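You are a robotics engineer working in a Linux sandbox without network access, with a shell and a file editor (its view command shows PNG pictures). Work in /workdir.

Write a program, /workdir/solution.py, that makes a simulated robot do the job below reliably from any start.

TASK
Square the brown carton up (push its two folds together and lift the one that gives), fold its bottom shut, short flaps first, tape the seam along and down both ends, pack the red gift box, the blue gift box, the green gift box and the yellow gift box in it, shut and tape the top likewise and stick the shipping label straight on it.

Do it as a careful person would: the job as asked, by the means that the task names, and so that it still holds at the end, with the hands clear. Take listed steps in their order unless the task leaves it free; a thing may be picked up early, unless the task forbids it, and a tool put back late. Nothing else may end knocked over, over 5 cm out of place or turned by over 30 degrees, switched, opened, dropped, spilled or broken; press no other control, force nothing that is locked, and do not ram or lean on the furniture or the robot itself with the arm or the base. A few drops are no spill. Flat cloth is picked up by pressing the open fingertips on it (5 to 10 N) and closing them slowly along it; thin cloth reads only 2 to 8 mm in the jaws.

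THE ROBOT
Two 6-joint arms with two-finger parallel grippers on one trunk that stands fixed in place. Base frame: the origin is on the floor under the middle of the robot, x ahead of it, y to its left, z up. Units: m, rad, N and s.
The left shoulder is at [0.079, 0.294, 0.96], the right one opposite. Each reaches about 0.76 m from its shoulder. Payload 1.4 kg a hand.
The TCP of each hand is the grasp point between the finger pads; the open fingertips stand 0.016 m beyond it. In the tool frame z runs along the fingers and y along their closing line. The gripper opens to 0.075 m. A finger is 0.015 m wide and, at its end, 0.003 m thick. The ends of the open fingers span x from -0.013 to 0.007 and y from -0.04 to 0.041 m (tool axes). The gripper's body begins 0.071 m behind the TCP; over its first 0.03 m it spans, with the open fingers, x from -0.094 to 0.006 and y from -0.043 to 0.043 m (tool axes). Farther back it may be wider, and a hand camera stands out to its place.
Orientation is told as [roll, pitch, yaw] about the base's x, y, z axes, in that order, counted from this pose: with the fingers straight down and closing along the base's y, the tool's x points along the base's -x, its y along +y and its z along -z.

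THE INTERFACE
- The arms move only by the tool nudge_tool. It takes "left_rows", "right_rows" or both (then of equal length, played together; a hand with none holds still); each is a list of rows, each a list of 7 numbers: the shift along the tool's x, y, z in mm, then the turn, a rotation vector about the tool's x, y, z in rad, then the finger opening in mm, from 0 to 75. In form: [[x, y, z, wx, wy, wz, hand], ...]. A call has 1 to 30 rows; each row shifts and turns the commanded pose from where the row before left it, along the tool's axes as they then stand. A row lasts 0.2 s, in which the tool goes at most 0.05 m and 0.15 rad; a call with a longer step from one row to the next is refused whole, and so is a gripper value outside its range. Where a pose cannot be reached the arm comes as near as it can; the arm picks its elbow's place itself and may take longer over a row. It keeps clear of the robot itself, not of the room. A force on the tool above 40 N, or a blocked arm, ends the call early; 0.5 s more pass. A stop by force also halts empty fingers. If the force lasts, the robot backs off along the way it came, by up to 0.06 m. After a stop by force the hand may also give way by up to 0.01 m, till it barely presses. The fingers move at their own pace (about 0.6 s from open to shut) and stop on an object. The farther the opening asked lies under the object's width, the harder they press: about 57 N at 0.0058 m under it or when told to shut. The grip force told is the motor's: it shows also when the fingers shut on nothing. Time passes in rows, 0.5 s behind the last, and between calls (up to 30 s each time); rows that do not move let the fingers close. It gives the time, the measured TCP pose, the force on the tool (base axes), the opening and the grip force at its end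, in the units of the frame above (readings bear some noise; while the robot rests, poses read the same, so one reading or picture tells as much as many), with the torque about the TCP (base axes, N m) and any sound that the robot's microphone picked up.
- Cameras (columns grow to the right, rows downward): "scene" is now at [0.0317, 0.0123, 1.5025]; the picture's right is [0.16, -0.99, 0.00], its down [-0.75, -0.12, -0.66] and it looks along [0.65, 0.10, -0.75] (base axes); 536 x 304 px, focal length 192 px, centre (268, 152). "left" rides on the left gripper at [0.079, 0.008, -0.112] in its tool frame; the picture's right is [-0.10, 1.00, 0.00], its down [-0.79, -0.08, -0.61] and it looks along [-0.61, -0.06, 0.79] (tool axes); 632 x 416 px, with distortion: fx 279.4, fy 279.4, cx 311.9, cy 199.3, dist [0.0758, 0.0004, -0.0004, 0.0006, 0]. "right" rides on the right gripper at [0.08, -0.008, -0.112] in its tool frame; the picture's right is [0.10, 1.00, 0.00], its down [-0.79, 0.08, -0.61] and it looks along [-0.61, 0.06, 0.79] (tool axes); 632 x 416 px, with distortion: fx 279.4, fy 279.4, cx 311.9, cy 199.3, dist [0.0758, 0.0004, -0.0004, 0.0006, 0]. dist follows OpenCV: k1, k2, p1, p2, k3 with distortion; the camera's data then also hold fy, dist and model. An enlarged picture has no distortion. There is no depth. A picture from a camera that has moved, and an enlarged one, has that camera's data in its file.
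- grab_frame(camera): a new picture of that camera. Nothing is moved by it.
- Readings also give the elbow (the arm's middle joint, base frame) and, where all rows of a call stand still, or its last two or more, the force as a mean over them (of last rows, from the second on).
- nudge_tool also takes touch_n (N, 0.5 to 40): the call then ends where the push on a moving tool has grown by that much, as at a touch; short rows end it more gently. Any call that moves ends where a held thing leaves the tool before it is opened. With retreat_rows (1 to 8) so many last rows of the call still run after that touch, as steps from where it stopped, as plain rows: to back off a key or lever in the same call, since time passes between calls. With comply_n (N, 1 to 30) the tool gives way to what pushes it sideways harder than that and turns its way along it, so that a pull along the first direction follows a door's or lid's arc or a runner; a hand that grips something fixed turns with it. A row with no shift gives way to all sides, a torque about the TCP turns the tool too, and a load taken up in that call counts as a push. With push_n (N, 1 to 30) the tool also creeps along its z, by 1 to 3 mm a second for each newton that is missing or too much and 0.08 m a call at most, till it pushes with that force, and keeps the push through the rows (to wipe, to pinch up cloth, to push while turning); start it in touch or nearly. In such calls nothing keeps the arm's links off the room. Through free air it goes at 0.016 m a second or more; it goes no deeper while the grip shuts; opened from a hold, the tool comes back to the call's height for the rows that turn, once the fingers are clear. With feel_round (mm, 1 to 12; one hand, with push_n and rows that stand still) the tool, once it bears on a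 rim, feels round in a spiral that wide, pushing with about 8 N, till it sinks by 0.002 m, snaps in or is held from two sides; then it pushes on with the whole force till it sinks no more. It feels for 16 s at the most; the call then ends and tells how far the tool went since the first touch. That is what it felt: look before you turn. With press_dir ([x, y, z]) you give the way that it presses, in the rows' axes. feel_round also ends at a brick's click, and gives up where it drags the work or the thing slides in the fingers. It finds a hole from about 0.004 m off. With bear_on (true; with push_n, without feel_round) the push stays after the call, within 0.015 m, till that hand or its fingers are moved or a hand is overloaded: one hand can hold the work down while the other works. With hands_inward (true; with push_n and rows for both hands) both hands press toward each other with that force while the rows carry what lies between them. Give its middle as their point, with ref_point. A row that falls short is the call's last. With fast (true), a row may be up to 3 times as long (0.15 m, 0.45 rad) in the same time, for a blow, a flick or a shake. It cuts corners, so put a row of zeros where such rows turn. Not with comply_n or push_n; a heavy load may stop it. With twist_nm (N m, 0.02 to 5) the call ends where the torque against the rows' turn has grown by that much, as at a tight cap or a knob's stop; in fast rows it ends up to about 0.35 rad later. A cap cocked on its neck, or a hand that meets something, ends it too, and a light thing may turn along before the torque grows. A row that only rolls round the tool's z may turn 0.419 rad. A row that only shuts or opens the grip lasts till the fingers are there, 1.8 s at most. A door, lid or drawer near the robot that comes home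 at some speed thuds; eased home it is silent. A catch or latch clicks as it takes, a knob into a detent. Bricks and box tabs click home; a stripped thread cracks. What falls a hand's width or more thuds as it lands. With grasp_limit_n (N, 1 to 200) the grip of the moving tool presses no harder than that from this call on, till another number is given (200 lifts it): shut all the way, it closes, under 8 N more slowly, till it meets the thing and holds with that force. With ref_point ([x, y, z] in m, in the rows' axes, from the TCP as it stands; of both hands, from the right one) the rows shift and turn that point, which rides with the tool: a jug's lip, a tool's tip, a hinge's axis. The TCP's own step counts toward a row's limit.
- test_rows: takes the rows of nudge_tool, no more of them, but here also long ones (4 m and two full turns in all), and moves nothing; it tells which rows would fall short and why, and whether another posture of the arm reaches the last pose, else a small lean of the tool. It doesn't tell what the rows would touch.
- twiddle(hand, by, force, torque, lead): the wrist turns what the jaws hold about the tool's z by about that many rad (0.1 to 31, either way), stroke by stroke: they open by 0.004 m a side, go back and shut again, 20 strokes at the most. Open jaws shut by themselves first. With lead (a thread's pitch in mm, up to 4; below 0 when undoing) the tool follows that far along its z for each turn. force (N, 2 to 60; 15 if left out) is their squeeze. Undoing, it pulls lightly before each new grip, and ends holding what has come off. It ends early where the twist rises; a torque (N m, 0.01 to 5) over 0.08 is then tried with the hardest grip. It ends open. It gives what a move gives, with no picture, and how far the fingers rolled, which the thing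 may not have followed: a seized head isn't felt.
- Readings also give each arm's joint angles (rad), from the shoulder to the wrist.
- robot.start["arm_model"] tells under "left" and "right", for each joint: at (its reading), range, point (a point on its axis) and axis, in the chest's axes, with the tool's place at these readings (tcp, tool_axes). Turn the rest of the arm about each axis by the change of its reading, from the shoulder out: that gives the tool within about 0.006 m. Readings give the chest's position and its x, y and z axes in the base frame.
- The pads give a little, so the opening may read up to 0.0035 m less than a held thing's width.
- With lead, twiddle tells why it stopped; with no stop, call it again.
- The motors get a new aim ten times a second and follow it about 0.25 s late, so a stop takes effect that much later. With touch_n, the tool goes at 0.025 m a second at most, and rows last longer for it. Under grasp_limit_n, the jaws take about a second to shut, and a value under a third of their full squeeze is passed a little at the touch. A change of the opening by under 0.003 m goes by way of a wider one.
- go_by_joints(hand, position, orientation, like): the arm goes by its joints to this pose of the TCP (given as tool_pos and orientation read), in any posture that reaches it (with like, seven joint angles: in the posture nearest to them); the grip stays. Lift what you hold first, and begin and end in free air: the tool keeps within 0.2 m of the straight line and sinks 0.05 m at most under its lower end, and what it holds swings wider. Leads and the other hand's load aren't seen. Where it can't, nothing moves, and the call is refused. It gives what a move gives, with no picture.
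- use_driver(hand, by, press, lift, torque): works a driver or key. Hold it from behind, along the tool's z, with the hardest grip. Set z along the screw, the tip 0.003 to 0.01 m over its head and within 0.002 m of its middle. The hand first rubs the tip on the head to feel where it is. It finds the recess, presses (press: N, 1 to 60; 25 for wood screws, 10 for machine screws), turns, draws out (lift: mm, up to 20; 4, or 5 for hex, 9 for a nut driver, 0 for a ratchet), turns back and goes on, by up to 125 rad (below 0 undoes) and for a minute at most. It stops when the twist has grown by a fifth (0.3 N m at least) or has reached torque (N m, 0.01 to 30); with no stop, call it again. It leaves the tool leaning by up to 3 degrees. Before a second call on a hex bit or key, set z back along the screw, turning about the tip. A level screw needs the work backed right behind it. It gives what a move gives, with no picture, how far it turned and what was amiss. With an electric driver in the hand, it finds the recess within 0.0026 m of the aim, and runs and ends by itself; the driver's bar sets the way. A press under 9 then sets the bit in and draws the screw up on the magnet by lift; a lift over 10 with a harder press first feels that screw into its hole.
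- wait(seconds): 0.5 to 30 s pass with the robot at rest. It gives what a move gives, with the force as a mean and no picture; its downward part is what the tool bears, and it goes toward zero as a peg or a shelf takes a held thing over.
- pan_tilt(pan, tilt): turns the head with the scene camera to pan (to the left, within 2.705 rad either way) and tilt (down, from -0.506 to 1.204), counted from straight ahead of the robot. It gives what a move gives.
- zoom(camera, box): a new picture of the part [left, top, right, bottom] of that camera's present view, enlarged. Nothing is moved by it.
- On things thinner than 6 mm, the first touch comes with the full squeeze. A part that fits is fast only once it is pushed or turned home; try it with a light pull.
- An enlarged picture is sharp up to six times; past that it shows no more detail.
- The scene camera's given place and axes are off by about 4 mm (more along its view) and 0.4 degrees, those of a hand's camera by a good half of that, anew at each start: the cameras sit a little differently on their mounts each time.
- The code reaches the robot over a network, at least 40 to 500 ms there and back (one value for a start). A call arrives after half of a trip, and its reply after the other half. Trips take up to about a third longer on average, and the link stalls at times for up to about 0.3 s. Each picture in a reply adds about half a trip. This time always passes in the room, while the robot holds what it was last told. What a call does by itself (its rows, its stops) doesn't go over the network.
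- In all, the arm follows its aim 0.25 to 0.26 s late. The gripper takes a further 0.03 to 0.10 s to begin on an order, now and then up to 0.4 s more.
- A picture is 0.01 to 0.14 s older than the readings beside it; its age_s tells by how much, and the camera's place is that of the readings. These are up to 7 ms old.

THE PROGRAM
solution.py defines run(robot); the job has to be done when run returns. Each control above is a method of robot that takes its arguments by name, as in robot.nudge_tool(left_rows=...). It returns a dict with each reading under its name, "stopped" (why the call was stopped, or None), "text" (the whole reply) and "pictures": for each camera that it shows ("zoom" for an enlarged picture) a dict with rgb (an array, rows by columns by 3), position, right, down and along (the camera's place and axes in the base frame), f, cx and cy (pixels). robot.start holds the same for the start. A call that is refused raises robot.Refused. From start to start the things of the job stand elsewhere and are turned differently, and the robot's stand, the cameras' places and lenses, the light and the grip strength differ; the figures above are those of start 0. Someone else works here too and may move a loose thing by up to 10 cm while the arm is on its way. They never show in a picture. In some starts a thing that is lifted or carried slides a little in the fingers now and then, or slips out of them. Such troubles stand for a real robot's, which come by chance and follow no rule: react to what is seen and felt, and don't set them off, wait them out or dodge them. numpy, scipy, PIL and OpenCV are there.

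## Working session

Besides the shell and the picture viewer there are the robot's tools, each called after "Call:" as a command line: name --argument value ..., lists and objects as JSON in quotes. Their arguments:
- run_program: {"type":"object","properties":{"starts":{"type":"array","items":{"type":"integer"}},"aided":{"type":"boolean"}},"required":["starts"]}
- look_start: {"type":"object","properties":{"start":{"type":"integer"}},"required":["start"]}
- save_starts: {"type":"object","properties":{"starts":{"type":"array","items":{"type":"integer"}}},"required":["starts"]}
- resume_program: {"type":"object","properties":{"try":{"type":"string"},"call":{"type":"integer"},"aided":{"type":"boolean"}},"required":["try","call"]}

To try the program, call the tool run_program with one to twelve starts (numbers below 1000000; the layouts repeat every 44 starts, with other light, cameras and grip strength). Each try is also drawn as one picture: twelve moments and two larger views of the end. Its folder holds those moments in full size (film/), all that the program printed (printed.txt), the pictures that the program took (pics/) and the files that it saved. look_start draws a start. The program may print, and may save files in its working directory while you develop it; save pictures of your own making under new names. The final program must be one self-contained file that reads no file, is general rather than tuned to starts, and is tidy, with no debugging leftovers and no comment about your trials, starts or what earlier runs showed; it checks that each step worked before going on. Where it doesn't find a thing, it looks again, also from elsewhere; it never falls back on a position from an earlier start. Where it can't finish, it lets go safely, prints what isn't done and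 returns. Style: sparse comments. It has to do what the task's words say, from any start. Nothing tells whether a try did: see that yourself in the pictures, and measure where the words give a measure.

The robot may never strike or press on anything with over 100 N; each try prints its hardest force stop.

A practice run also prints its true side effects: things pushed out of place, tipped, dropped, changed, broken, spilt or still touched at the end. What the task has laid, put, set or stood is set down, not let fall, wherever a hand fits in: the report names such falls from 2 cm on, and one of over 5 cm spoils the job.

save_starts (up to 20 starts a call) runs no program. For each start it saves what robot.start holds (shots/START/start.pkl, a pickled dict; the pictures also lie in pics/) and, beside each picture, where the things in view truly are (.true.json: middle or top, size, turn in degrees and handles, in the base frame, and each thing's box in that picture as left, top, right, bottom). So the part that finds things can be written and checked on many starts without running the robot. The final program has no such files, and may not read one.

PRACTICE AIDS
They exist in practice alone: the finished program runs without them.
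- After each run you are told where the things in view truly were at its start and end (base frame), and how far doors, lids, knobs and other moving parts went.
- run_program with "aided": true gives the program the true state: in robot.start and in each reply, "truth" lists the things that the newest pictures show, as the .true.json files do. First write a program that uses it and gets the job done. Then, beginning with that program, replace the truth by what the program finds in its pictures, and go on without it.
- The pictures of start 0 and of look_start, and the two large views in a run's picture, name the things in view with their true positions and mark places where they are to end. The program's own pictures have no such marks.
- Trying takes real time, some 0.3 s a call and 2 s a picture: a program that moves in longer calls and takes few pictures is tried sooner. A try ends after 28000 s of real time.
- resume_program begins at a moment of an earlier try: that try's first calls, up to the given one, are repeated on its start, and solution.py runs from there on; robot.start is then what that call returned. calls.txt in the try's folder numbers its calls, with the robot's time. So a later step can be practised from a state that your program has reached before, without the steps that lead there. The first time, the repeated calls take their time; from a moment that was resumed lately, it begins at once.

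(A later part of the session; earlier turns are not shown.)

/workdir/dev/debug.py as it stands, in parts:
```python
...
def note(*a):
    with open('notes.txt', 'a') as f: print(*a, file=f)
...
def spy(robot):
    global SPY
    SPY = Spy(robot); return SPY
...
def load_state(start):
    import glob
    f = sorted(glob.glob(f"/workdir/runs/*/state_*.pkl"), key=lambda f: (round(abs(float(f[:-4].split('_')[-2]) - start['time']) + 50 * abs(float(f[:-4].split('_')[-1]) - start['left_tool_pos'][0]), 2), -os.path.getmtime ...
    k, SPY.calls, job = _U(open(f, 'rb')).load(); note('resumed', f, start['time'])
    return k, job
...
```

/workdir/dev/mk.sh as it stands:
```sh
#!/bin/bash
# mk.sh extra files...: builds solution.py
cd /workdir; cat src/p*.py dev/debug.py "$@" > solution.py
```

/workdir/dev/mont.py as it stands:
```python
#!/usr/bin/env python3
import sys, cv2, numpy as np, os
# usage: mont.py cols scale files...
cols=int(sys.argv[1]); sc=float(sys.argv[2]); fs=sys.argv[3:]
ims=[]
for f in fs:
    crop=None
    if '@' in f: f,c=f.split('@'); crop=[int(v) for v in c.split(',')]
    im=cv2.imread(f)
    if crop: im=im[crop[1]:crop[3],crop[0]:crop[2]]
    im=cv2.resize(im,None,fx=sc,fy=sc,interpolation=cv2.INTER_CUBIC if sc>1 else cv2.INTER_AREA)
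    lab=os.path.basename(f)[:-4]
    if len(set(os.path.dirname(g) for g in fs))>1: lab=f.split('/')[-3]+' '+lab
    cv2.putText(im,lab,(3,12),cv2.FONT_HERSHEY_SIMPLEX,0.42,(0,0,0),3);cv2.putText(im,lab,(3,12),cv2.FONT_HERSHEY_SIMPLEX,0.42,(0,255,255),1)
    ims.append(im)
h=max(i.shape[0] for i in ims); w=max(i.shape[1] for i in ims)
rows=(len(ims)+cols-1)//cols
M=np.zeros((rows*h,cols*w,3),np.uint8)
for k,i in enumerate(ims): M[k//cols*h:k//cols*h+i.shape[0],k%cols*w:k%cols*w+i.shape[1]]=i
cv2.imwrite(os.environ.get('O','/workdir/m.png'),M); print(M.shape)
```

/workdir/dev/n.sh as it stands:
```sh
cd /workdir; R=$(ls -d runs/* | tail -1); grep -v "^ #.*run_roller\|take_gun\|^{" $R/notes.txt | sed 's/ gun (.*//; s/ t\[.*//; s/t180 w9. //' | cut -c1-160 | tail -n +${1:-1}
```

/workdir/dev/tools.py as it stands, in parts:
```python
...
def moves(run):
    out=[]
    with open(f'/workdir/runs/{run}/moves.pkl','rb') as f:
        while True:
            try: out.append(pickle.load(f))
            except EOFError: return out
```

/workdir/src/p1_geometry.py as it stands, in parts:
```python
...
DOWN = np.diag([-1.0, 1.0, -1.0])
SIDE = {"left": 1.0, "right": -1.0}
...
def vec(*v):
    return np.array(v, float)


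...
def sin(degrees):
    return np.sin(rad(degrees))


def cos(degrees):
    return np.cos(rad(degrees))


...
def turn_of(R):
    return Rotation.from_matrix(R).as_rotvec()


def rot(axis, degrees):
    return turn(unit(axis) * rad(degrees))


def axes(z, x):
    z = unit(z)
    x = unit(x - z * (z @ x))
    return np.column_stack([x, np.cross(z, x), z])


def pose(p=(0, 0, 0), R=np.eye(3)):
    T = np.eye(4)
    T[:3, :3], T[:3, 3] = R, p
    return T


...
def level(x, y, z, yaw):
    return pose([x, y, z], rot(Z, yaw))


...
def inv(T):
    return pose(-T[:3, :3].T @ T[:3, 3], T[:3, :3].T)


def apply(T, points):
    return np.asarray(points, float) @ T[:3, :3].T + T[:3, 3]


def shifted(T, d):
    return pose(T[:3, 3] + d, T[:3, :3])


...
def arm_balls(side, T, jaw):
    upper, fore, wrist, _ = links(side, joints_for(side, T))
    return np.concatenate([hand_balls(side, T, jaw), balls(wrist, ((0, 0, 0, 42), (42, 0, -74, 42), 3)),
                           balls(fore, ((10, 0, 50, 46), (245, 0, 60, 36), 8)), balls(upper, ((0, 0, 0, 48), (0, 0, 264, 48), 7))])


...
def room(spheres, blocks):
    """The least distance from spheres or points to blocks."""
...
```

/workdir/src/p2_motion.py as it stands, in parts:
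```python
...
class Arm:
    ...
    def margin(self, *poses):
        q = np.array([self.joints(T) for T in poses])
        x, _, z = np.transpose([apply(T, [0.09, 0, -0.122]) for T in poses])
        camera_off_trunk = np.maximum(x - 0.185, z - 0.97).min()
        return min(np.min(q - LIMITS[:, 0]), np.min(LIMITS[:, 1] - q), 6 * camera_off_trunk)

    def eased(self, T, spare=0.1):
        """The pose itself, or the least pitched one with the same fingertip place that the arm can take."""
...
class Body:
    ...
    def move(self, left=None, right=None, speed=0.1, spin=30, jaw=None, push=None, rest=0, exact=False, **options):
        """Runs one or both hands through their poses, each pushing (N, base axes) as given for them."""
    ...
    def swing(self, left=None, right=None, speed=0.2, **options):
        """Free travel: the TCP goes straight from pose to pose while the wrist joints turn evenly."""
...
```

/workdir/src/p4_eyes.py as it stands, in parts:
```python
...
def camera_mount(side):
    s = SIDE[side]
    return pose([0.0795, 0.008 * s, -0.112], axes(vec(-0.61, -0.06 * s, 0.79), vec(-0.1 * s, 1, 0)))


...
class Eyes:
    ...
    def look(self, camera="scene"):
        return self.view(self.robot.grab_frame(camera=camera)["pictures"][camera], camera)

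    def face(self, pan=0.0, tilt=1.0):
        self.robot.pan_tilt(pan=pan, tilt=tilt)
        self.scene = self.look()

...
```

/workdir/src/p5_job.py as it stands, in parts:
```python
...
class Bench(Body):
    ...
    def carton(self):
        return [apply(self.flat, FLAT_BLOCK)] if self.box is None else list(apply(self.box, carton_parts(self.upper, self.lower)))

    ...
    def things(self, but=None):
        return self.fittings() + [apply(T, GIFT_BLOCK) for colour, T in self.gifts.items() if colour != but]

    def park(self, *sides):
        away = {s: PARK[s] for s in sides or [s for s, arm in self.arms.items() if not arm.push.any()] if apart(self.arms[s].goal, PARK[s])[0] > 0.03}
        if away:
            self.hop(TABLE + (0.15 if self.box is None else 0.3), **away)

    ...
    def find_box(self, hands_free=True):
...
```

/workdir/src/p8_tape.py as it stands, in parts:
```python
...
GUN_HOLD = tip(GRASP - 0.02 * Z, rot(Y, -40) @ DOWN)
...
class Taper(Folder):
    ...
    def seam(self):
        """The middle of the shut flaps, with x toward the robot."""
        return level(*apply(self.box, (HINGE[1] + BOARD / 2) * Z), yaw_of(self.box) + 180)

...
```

Call:
resume_program --try "035_start1" --call 231 --aided true

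```text
start 1: the program crashed; ended at 569 s after 49 calls; force stops 0; side effects: parcel is still touched; parcel gun is still touched; picture: runs/040_start1/film.png
truly, at the start (base frame, m): brown carton middle [0.46, -0.015, 0.742], turned -90.0 degrees; red gift box middle [0.641, 0.076, 0.756], turned -118.0 degrees; brown carton inside top [0.42, -0.015, 0.818], turned -90.0 degrees; blue gift box middle [0.428, 0.309, 0.756], turned 133.0 degrees; green gift box middle [0.363, 0.186, 0.756], turned -14.0 degrees; yellow gift box middle [0.493, 0.156, 0.756], turned -106.0 degrees; shipping label middle [0.68, -0.37, 0.815], turned -90.0 degrees; brown carton back bottom flap middle [0.376, -0.165, 0.751], turned to 0.0 degrees (shut 90.0, open 0.0); brown carton front bottom flap middle [0.376, -0.015, 0.742], turned to 0.0 degrees (shut 90.0, open 0.0); brown carton left bottom flap middle [0.38, 0.02, 0.748], turned to 0.0 degrees (shut 90.0, open 0.0); brown carton back wall middle [0.46, -0.165, 0.751], turned to 178.0 degrees (shut 90.0, open 0.0); brown carton left wall middle [0.46, 0.02, 0.748], turned to 2.0 degrees (shut 90.0, open 0.0); brown carton back top flap middle [0.544, -0.165, 0.751], turned to 0.0 degrees (shut 90.0, open 0.0); brown carton front top flap middle [0.544, -0.015, 0.742], turned to 0.0 degrees (shut 90.0, open 0.0); brown carton left top flap middle [0.54, 0.02, 0.748], turned to 0.0 degrees (shut 90.0, open 0.0)
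truly, at the end (base frame, m): brown carton middle [0.37, 0.044, 0.861], turned -151.0 degrees; brown carton inside top [0.407, -0.023, 0.901], turned -151.0 degrees; blue gift box middle [0.428, 0.309, 0.756], turned 133.0 degrees; green gift box middle [0.353, 0.45, 0.756], turned -91.0 degrees; shipping label middle [0.68, -0.37, 0.815], turned -90.0 degrees; brown carton front bottom flap middle [0.388, 0.011, 0.907], turned to 90.2 degrees (shut 90.0, open 0.0); red tape gun middle [0.217, -0.131, 1.086], turned 28.0 degrees; brown carton right bottom flap middle [0.344, -0.056, 0.903], turned to 89.9 degrees (shut 90.0, open 0.0); brown carton back bottom flap middle [0.431, -0.054, 0.907], turned to 90.1 degrees (shut 90.0, open 0.0); brown carton front top flap middle [0.368, 0.048, 0.777], turned to -7.6 degrees (shut 90.0, open 0.0); brown carton right wall middle [0.312, -0.076, 0.861], turned to 92.3 degrees (shut 90.0, open 0.0); brown carton left wall middle [0.508, 0.032, 0.861], turned to 92.3 degrees (shut 90.0, open 0.0); brown carton back wall middle [0.45, -0.087, 0.861], turned to 87.7 degrees (shut 90.0, open 0.0); brown carton right top flap middle [0.312, -0.076, 0.781], turned to -0.0 degrees (shut 90.0, open 0.0)
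truly, parts that move: brown carton back bottom flap turns from 90 (shut) to 0 (open) degrees: 0 at the start, 0 to 90.3 on the way, 90.1 at the end; brown carton front bottom flap turns from 90 (shut) to 0 (open) degrees: 0 at the start, 0 to 90.3 on the way, 90.2 at the end; brown carton left bottom flap turns from 90 (shut) to 0 (open) degrees: 0 at the start, 0 to 90 on the way, 90 at the end; brown carton back wall turns from 90 (shut) to 0 (open) degrees: 178 at the start, 87.7 to 178 on the way, 87.7 at the end; brown carton left wall turns from 90 (shut) to 0 (open) degrees: 2 at the start, 2 to 92.3 on the way, 92.3 at the end; brown carton back top flap turns from 90 (shut) to 0 (open) degrees: 0 at the start, 0 to 0 on the way, 0 at the end; brown carton front top flap turns from 90 (shut) to 0 (open) degrees: 0 at the start, -7.6 to 2.3 on the way, -7.6 at the end; brown carton left top flap turns from 90 (shut) to 0 (open) degrees: 0 at the start, 0 to 0 on the way, 0 at the end
Traceback (most recent call last):
  File "solution.py", line 1367, in run
    note(f'== end @{SPY.calls} {SPY.time:.0f}s'); after(job)
                                                  ~~~~~^^^^^
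  File "solution.py", line 1439, in after
    job.swing(right=job.gun_at([.0,.2,.05],45)); job.move(left=S(.04),speed=.05); job.park('left'); job.find_box(False)
    ~~~~~~~~~^^^^^^^^^^^^^^^^^^^^^^^^^^^^^^^^^^
  File "solution.py", line 385, in swing
    return self.move(**{s: p[1:] for s, p in steps.items()}, speed=speed, spin=41, **options)
           ~~~~~~~~~^^^^^^^^^^^^^^^^^^^^^^^^^^^^^^^^^^^^^^^^^^^^^^^^^^^^^^^^^^^^^^^^^^^^^^^^^
  File "solution.py", line 342, in move
    raise Trouble(f"the {s} hand cannot reach its work")
<run_path>.Trouble: the right hand cannot reach its work
```

```bash
cd /workdir && dev/n.sh 8; R=$(ls -d runs/* | tail -1); python3 dev/mont.py 3 0.8 $(ls $R/pics/*.png | tail -9)
```

```text
  ## seen (-135 -8 26) p52 d (0) | (-136 -6 16)
P 63
 #242 502s after:1416 r(545 44 858) e(-1 -6 -10) F(-4 0 -6) w22 B(416 -13 861) y25 b[90 90 90 90]
  ## behind (-141 5 -50) p63 d (0) | (-141 12 -61)
  ## (-114 -40) (-125 3 -41) p63 d (4 -2) | (-132 12 -49)
  ## (-114 -32) (-121 2 -36) p65 d (9 -5) | (-133 12 -47)
   > heard: rip
  ## (-114 -22) (-109 -12 -20) p65 d (11 -2) | (-126 11 -27)
   > heard: rip
  ## (-114 -12) (-109 -12 -7) p64 d (12 1) | (-126 11 -14)
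  ## (-114 -4) (-111 -11 0) p62 d (13 3) | (-125 10 -7)
  ## (-114 20) (-112 -3 28) p60 d (12 3) | (-125 19 20)
  ## (-97 8) (-94 0 22) p63 d (-0 1) | (-106 21 14)
  ## (-97 0) (-90 -1 17) p62 d (-2 0) | (-103 19 12)
  ## (-85 0) (-90 -1 17) p60 d (2 -1) | (-105 19 12)
  ## (-72 0) (-79 -2 17) p59 d (7 -2) | (-93 16 12)
   > heard: rip
  ## (-60 0) (-61 -2 16) p60 d (9 -2) | (-77 15 12)
  ## seen(True, True) box (401 -8 861) 29 (-72 12 17) p60 d (9 -2) | (-77 15 12)
 #255 522s after:1428 l(342 -44 944) e(2 -3 -2) F(-1 3 -1) w75 B(403 -11 861) y29 b[90 90 90 90]
 #256 526s after:1429 l(369 87 957) e(-3 2 -8) F(-3 1 -2) w75 B(403 -11 861) y29 b[90 90 90 90]
 #257 529s after:1430 l(369 48 913) e(-3 3 -2) F(-1 2 19) w75 B(406 -18 861) y29 b[90 90 90 90]
  ## seen(True, True) box (405 -15 861) 29 (-70 4 17) p61 d (9 -2) | (-71 6 11)
   > heard: rip, rip
  ## (-40 0) (-40 -1 15) p53 d (10 -3) | (-44 0 11)
   > heard: rip
  ## (-20 0) (-18 -4 15) p51 d (11 -3) | (-23 -3 12)
   > heard: rip
  ## (0 0) (1 -5 14) p50 d (12 -3) | (-3 -7 12)
   > heard: rip
  ## (20 0) (22 -5 14) p48 d (12 -3) | (15 -7 12)
   > heard: rip
  ## (40 0) (42 -4 13) p47 d (13 -3) | (36 -6 12)
   > heard: rip
  ## (60 0) (65 -5 12) p45 d (12 -2) | (59 -8 11)
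   > heard: rip, rip
  ## (80 0) (83 -5 12) p43 d (12 -2) | (77 -9 12)
   > heard: rip
  ## (100 0) (102 -4 11) p42 d (13 -2) | (96 -8 11)
  ## seen(True, True) box (404 -13 861) 26 (98 2 11) p42 d (13 -2) | (96 -8 11)
  ## (108 0) (111 -4 13) p39 d (13 -2) | (110 -15 11)
  ## (114 0) (145 1 -20) p45 d (-5 -3) | (146 -12 -23)
   > heard: rip
  ## (114 -4) (126 4 -7) p38 d (-6 -6) | (127 -8 -12)
  ## (114 -14) (126 -2 -12) p37 d (-6 -7) | (128 -12 -18)
   > heard: rip
  ## (114 -24) (125 -3 -22) p37 d (-5 -7) | (127 -15 -29)
  ## (114 -34) (126 -3 -33) p37 d (-5 -8) | (127 -15 -39)
   > heard: rip
  ## (114 -44) (125 -3 -42) p37 d (-4 -8) | (126 -16 -48)
  ## (114 -54) (125 -4 -52) p37 d (-3 -8) | (128 -17 -60)
  ## seen(True, True) box (410 -16 861) 29 (128 -15 -53) p37 d (-3 -8) | (128 -17 -60)
  ## (114 -56) (128 -9 -55) p43 d (-3 -6) | (126 -12 -59)
  ## (114 -56) (127 -9 -53) p46 d (-2 -5) | (127 -10 -58)
   > heard: snap
  ## (114 -56) (127 -9 -52) p50 d (-0 -3) | (127 -10 -57)
 #280 569s after:1438 r(274 -98 953) e(4 -4 -5) F(-1 -1 -6) w22 B(409 -21 861) y30 b[- 90 90 90]
(999, 1518, 3)
```

View /workdir/m.png

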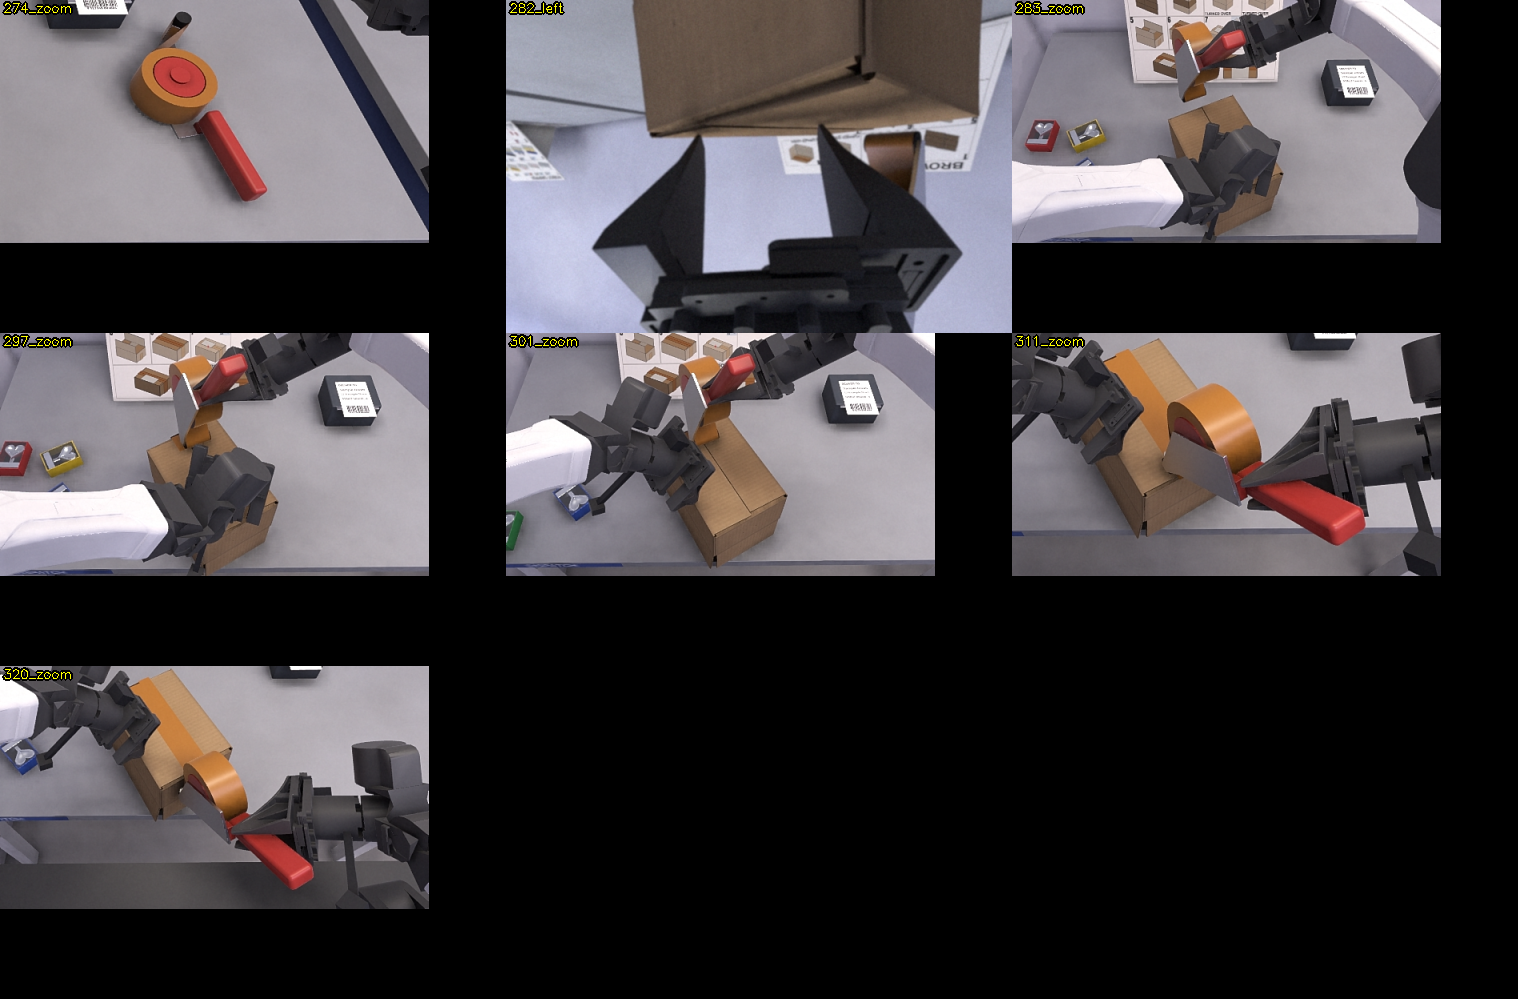

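```bash
cd /workdir && ls runs/040_start1/film; tail -3 runs/040_start1/calls.txt; python3 dev/mont.py 3 2.2 runs/040_start1/pics/311_zoom.png@20,0,290,270 runs/040_start1/pics/320_zoom.png@110,0,380,270; cat > dev/x5.py <<'E'
def run(robot):
    robot=spy(robot); k,job=load_state(dict(time=478.9,left_tool_pos=[.355]))
    m=[]
    with open('/workdir/runs/040_start1/moves.pkl','rb') as f:
        try:
            while 1: m=pickle.load(f)
        except EOFError: pass
    for s in SIDE: job.arms[s].__dict__=m['arms'][s]
    job.hold=GUN_HOLD; job.box=level(.408,-.018,.861,30)
    job.swing(right=level(.42,-.42,.95,10)@GUN_HOLD); job.move(left=shifted(job.left.goal,.04*Z),speed=.05); job.park('left'); job.find_box(False)
    cam=lambda p,at,x:pose(p,axes(at-p,x))@inv(camera_mount('left'))
    F=apply(job.seam(),[-.11,0,-.03])
    C=[cam(F+rot(Z,30+a)@vec(d*cos(e),0,d*sin(e)),F+o,rot(Z,b)@X) for a in (50,65) for d in (.2,.25) for e in (30,45) for b in range(0,360,20) for o in (0*X,.08*X)]
    C=[T for T in C if job.left.margin(T)>.1 and room(arm_balls('left',T,75),job.things()+job.carton())>.02]; note(len(C))
    if C: job.swing(left=[job.left.eased(shifted(C[0],vec(0,.05,.02))),C[0]],rest=2); job.eyes.look('left'); job.park('left')
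    job.eyes.face(0,1.2); job.eyes.face(1.2,1.2)
    a=job.left
    def row(A,B): d=inv(A)@B; return [*(d[:3,3]*1000).tolist(),*turn_of(d[:3,:3]).tolist(),75.]
    for y,z,p in ((.1,.8,40),(.3,.8,40),(.4,.8,40),(.44,.8,40),(.48,.8,40),(.52,.8,40),(.58,.8,40),(.05,.87,20),(.05,.92,20),(.05,.95,20),(.05,.98,20),(.05,1.01,20)):
        R=rot(Z,0 if .2<y else -30)@rot(Y,-p)@DOWN; xs=np.arange(.22,.05,-.01)
        P=[a.command,pose([.4,y,z+.05],R)]+[pose([x,y,z],R)@pose([-.09,0,.122]) for x in xs]
        r=robot.test_rows(left_rows=[row(A,B) for A,B in zip(P,P[1:])]); note(y,z,p,r['text'][:260].replace('\n',' '))
E
dev/mk.sh dev/x5.py
```

```text
00_478s.png
01_478s.png
02_504s.png
03_504s.png
04_504s.png
05_533s.png
06_533s.png
07_562s.png
08_562s.png
09_562s.png
10_569s.png
11_569s.png
278 564.0 s nudge_tool
279 565.6 s nudge_tool
280 569.4 s nudge_tool
(594, 1782, 3)
```

View /workdir/m.png

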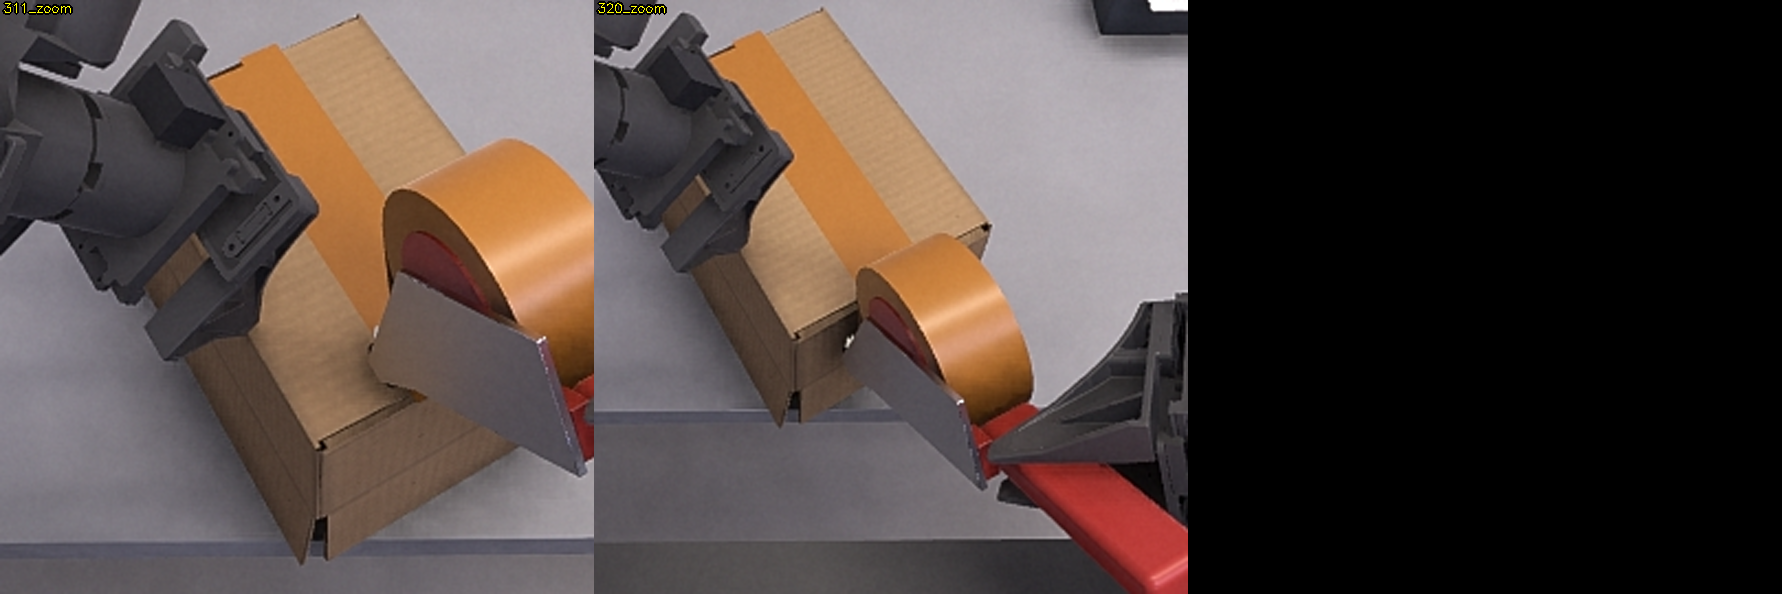

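Call:
resume_program --try "040_start1" --call 280 --aided true

```text
start 1: the program ran to its end; ended at 593 s after 23 calls; force stops 0; side effects: parcel gun is still touched; picture: runs/041_start1/film.png
truly, at the start (base frame, m): brown carton middle [0.46, -0.015, 0.742], turned -90.0 degrees; red gift box middle [0.641, 0.076, 0.756], turned -118.0 degrees; brown carton inside top [0.42, -0.015, 0.818], turned -90.0 degrees; blue gift box middle [0.428, 0.309, 0.756], turned 133.0 degrees; green gift box middle [0.363, 0.186, 0.756], turned -14.0 degrees; yellow gift box middle [0.493, 0.156, 0.756], turned -106.0 degrees; shipping label middle [0.68, -0.37, 0.815], turned -90.0 degrees; brown carton back bottom flap middle [0.376, -0.165, 0.751], turned to 0.0 degrees (shut 90.0, open 0.0); brown carton front bottom flap middle [0.376, -0.015, 0.742], turned to 0.0 degrees (shut 90.0, open 0.0); brown carton left bottom flap middle [0.38, 0.02, 0.748], turned to 0.0 degrees (shut 90.0, open 0.0); brown carton back wall middle [0.46, -0.165, 0.751], turned to 178.0 degrees (shut 90.0, open 0.0); brown carton left wall middle [0.46, 0.02, 0.748], turned to 2.0 degrees (shut 90.0, open 0.0); brown carton back top flap middle [0.544, -0.165, 0.751], turned to 0.0 degrees (shut 90.0, open 0.0); brown carton front top flap middle [0.544, -0.015, 0.742], turned to 0.0 degrees (shut 90.0, open 0.0); brown carton left top flap middle [0.54, 0.02, 0.748], turned to 0.0 degrees (shut 90.0, open 0.0)
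truly, at the end (base frame, m): brown carton middle [0.381, 0.048, 0.861], turned -156.0 degrees; red gift box middle [0.552, 0.451, 0.756], turned -92.0 degrees; brown carton inside top [0.412, -0.022, 0.901], turned -156.0 degrees; blue gift box middle [0.428, 0.309, 0.756], turned 133.0 degrees; green gift box middle [0.353, 0.45, 0.756], turned -91.0 degrees; yellow gift box middle [0.55, 0.336, 0.756], turned -150.0 degrees; shipping label middle [0.68, -0.37, 0.815], turned -90.0 degrees; red tape gun middle [0.418, -0.426, 0.941], turned 9.0 degrees; brown carton back wall middle [0.446, -0.091, 0.861], turned to 88.8 degrees (shut 90.0, open 0.0); label feeder middle [0.706, -0.37, 0.777], turned -90.0 degrees; brown carton right wall middle [0.311, -0.067, 0.861], turned to 91.2 degrees (shut 90.0, open 0.0); brown carton back top flap middle [0.446, -0.09, 0.778], turned to 1.0 degrees (shut 90.0, open 0.0); brown carton back bottom flap middle [0.431, -0.056, 0.907], turned to 89.9 degrees (shut 90.0, open 0.0); brown carton right bottom flap middle [0.346, -0.051, 0.903], turned to 89.9 degrees (shut 90.0, open 0.0); brown carton right top flap middle [0.311, -0.067, 0.782], turned to -0.0 degrees (shut 90.0, open 0.0); brown carton front bottom flap middle [0.396, 0.013, 0.907], turned to 90.3 degrees (shut 90.0, open 0.0)
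truly, parts that move: brown carton back bottom flap turns from 90 (shut) to 0 (open) degrees: 0 at the start, 0 to 90.3 on the way, 89.9 at the end; brown carton front bottom flap turns from 90 (shut) to 0 (open) degrees: 0 at the start, 0 to 90.3 on the way, 90.3 at the end; brown carton left bottom flap turns from 90 (shut) to 0 (open) degrees: 0 at the start, 0 to 89.9 on the way, 89.9 at the end; brown carton back wall turns from 90 (shut) to 0 (open) degrees: 178 at the start, 88.4 to 178 on the way, 88.8 at the end; brown carton left wall turns from 90 (shut) to 0 (open) degrees: 2 at the start, 2 to 91.6 on the way, 91.2 at the end; brown carton back top flap turns from 90 (shut) to 0 (open) degrees: 0 at the start, 0 to 1 on the way, 1 at the end; brown carton front top flap turns from 90 (shut) to 0 (open) degrees: 0 at the start, -3.9 to 2.3 on the way, -1.5 at the end; brown carton left top flap turns from 90 (shut) to 0 (open) degrees: 0 at the start, 0 to 0 on the way, 0 at the end
```

```bash
cd /workdir && R=$(ls -d runs/* | tail -1); tail -13 $R/notes.txt | cut -c1-250;  python3 dev/mont.py 2 1.3 $(ls $R/pics/*.png | tail -4)
```

```text
 #238 589s park:827 l(345 357 1158) e(-0 -3 -7) F(1 -1 -1) w75 B(413 -21 861) y25 t180 w91 b[- 90 90 90]
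0.1 0.8 40 left hand would fall short: row 8, 9, 10, 11, 12, 13, 14, 15, 16, 17, 18 (row 8: the arm would meet the robot's body; short by 0.013 m and 0.0 rad; no clear posture reaches the last pose from here)
0.3 0.8 40 left hand would fall short: row 8, 9, 10, 11, 12, 13, 14, 15, 16, 17, 18 (row 8: the arm would meet the robot's body; short by 0.013 m and 0.0 rad; no clear posture reaches the last pose from here)
0.4 0.8 40 left hand would fall short: row 8, 9, 10, 11, 12, 13, 14, 15, 16, 17, 18 (row 8: the arm would meet the robot's body; short by 0.013 m and 0.0 rad; no clear posture reaches the last pose from here; it does with the tool turned by [-0.279, 
0.44 0.8 40 left hand would fall short: row 17, 18 (row 17: the arm would meet the robot's body; short by 0.004 m and 0.0 rad; no clear posture reaches the last pose from here; it does with the tool turned by [0.0, 0.262, 0.0] rad about the base axes
0.48 0.8 40 every row is in reach
0.52 0.8 40 every row is in reach
0.58 0.8 40 every row is in reach
0.05 0.87 20 left hand would fall short: row 8, 9, 10, 11, 12, 13, 14, 15, 16, 17, 18 (row 8: the arm would meet the robot's body; short by 0.007 m and 0.0 rad; no clear posture reaches the last pose from here)
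0.05 0.92 20 left hand would fall short: row 15, 16, 17, 18 (row 15: the arm would meet the robot's body; short by 0.005 m and 0.0 rad; no clear posture reaches the last pose from here)
0.05 0.95 20 left hand would fall short: row 17, 18 (row 17: the arm would meet the robot's body; short by 0.01 m and 0.0 rad; no clear posture reaches the last pose from here; it does with the tool turned by [-0.419, 0.244, -0.175] rad about the bas
0.05 0.98 20 every row is in reach
0.05 1.01 20 every row is in reach
(1082, 1644, 3)
```

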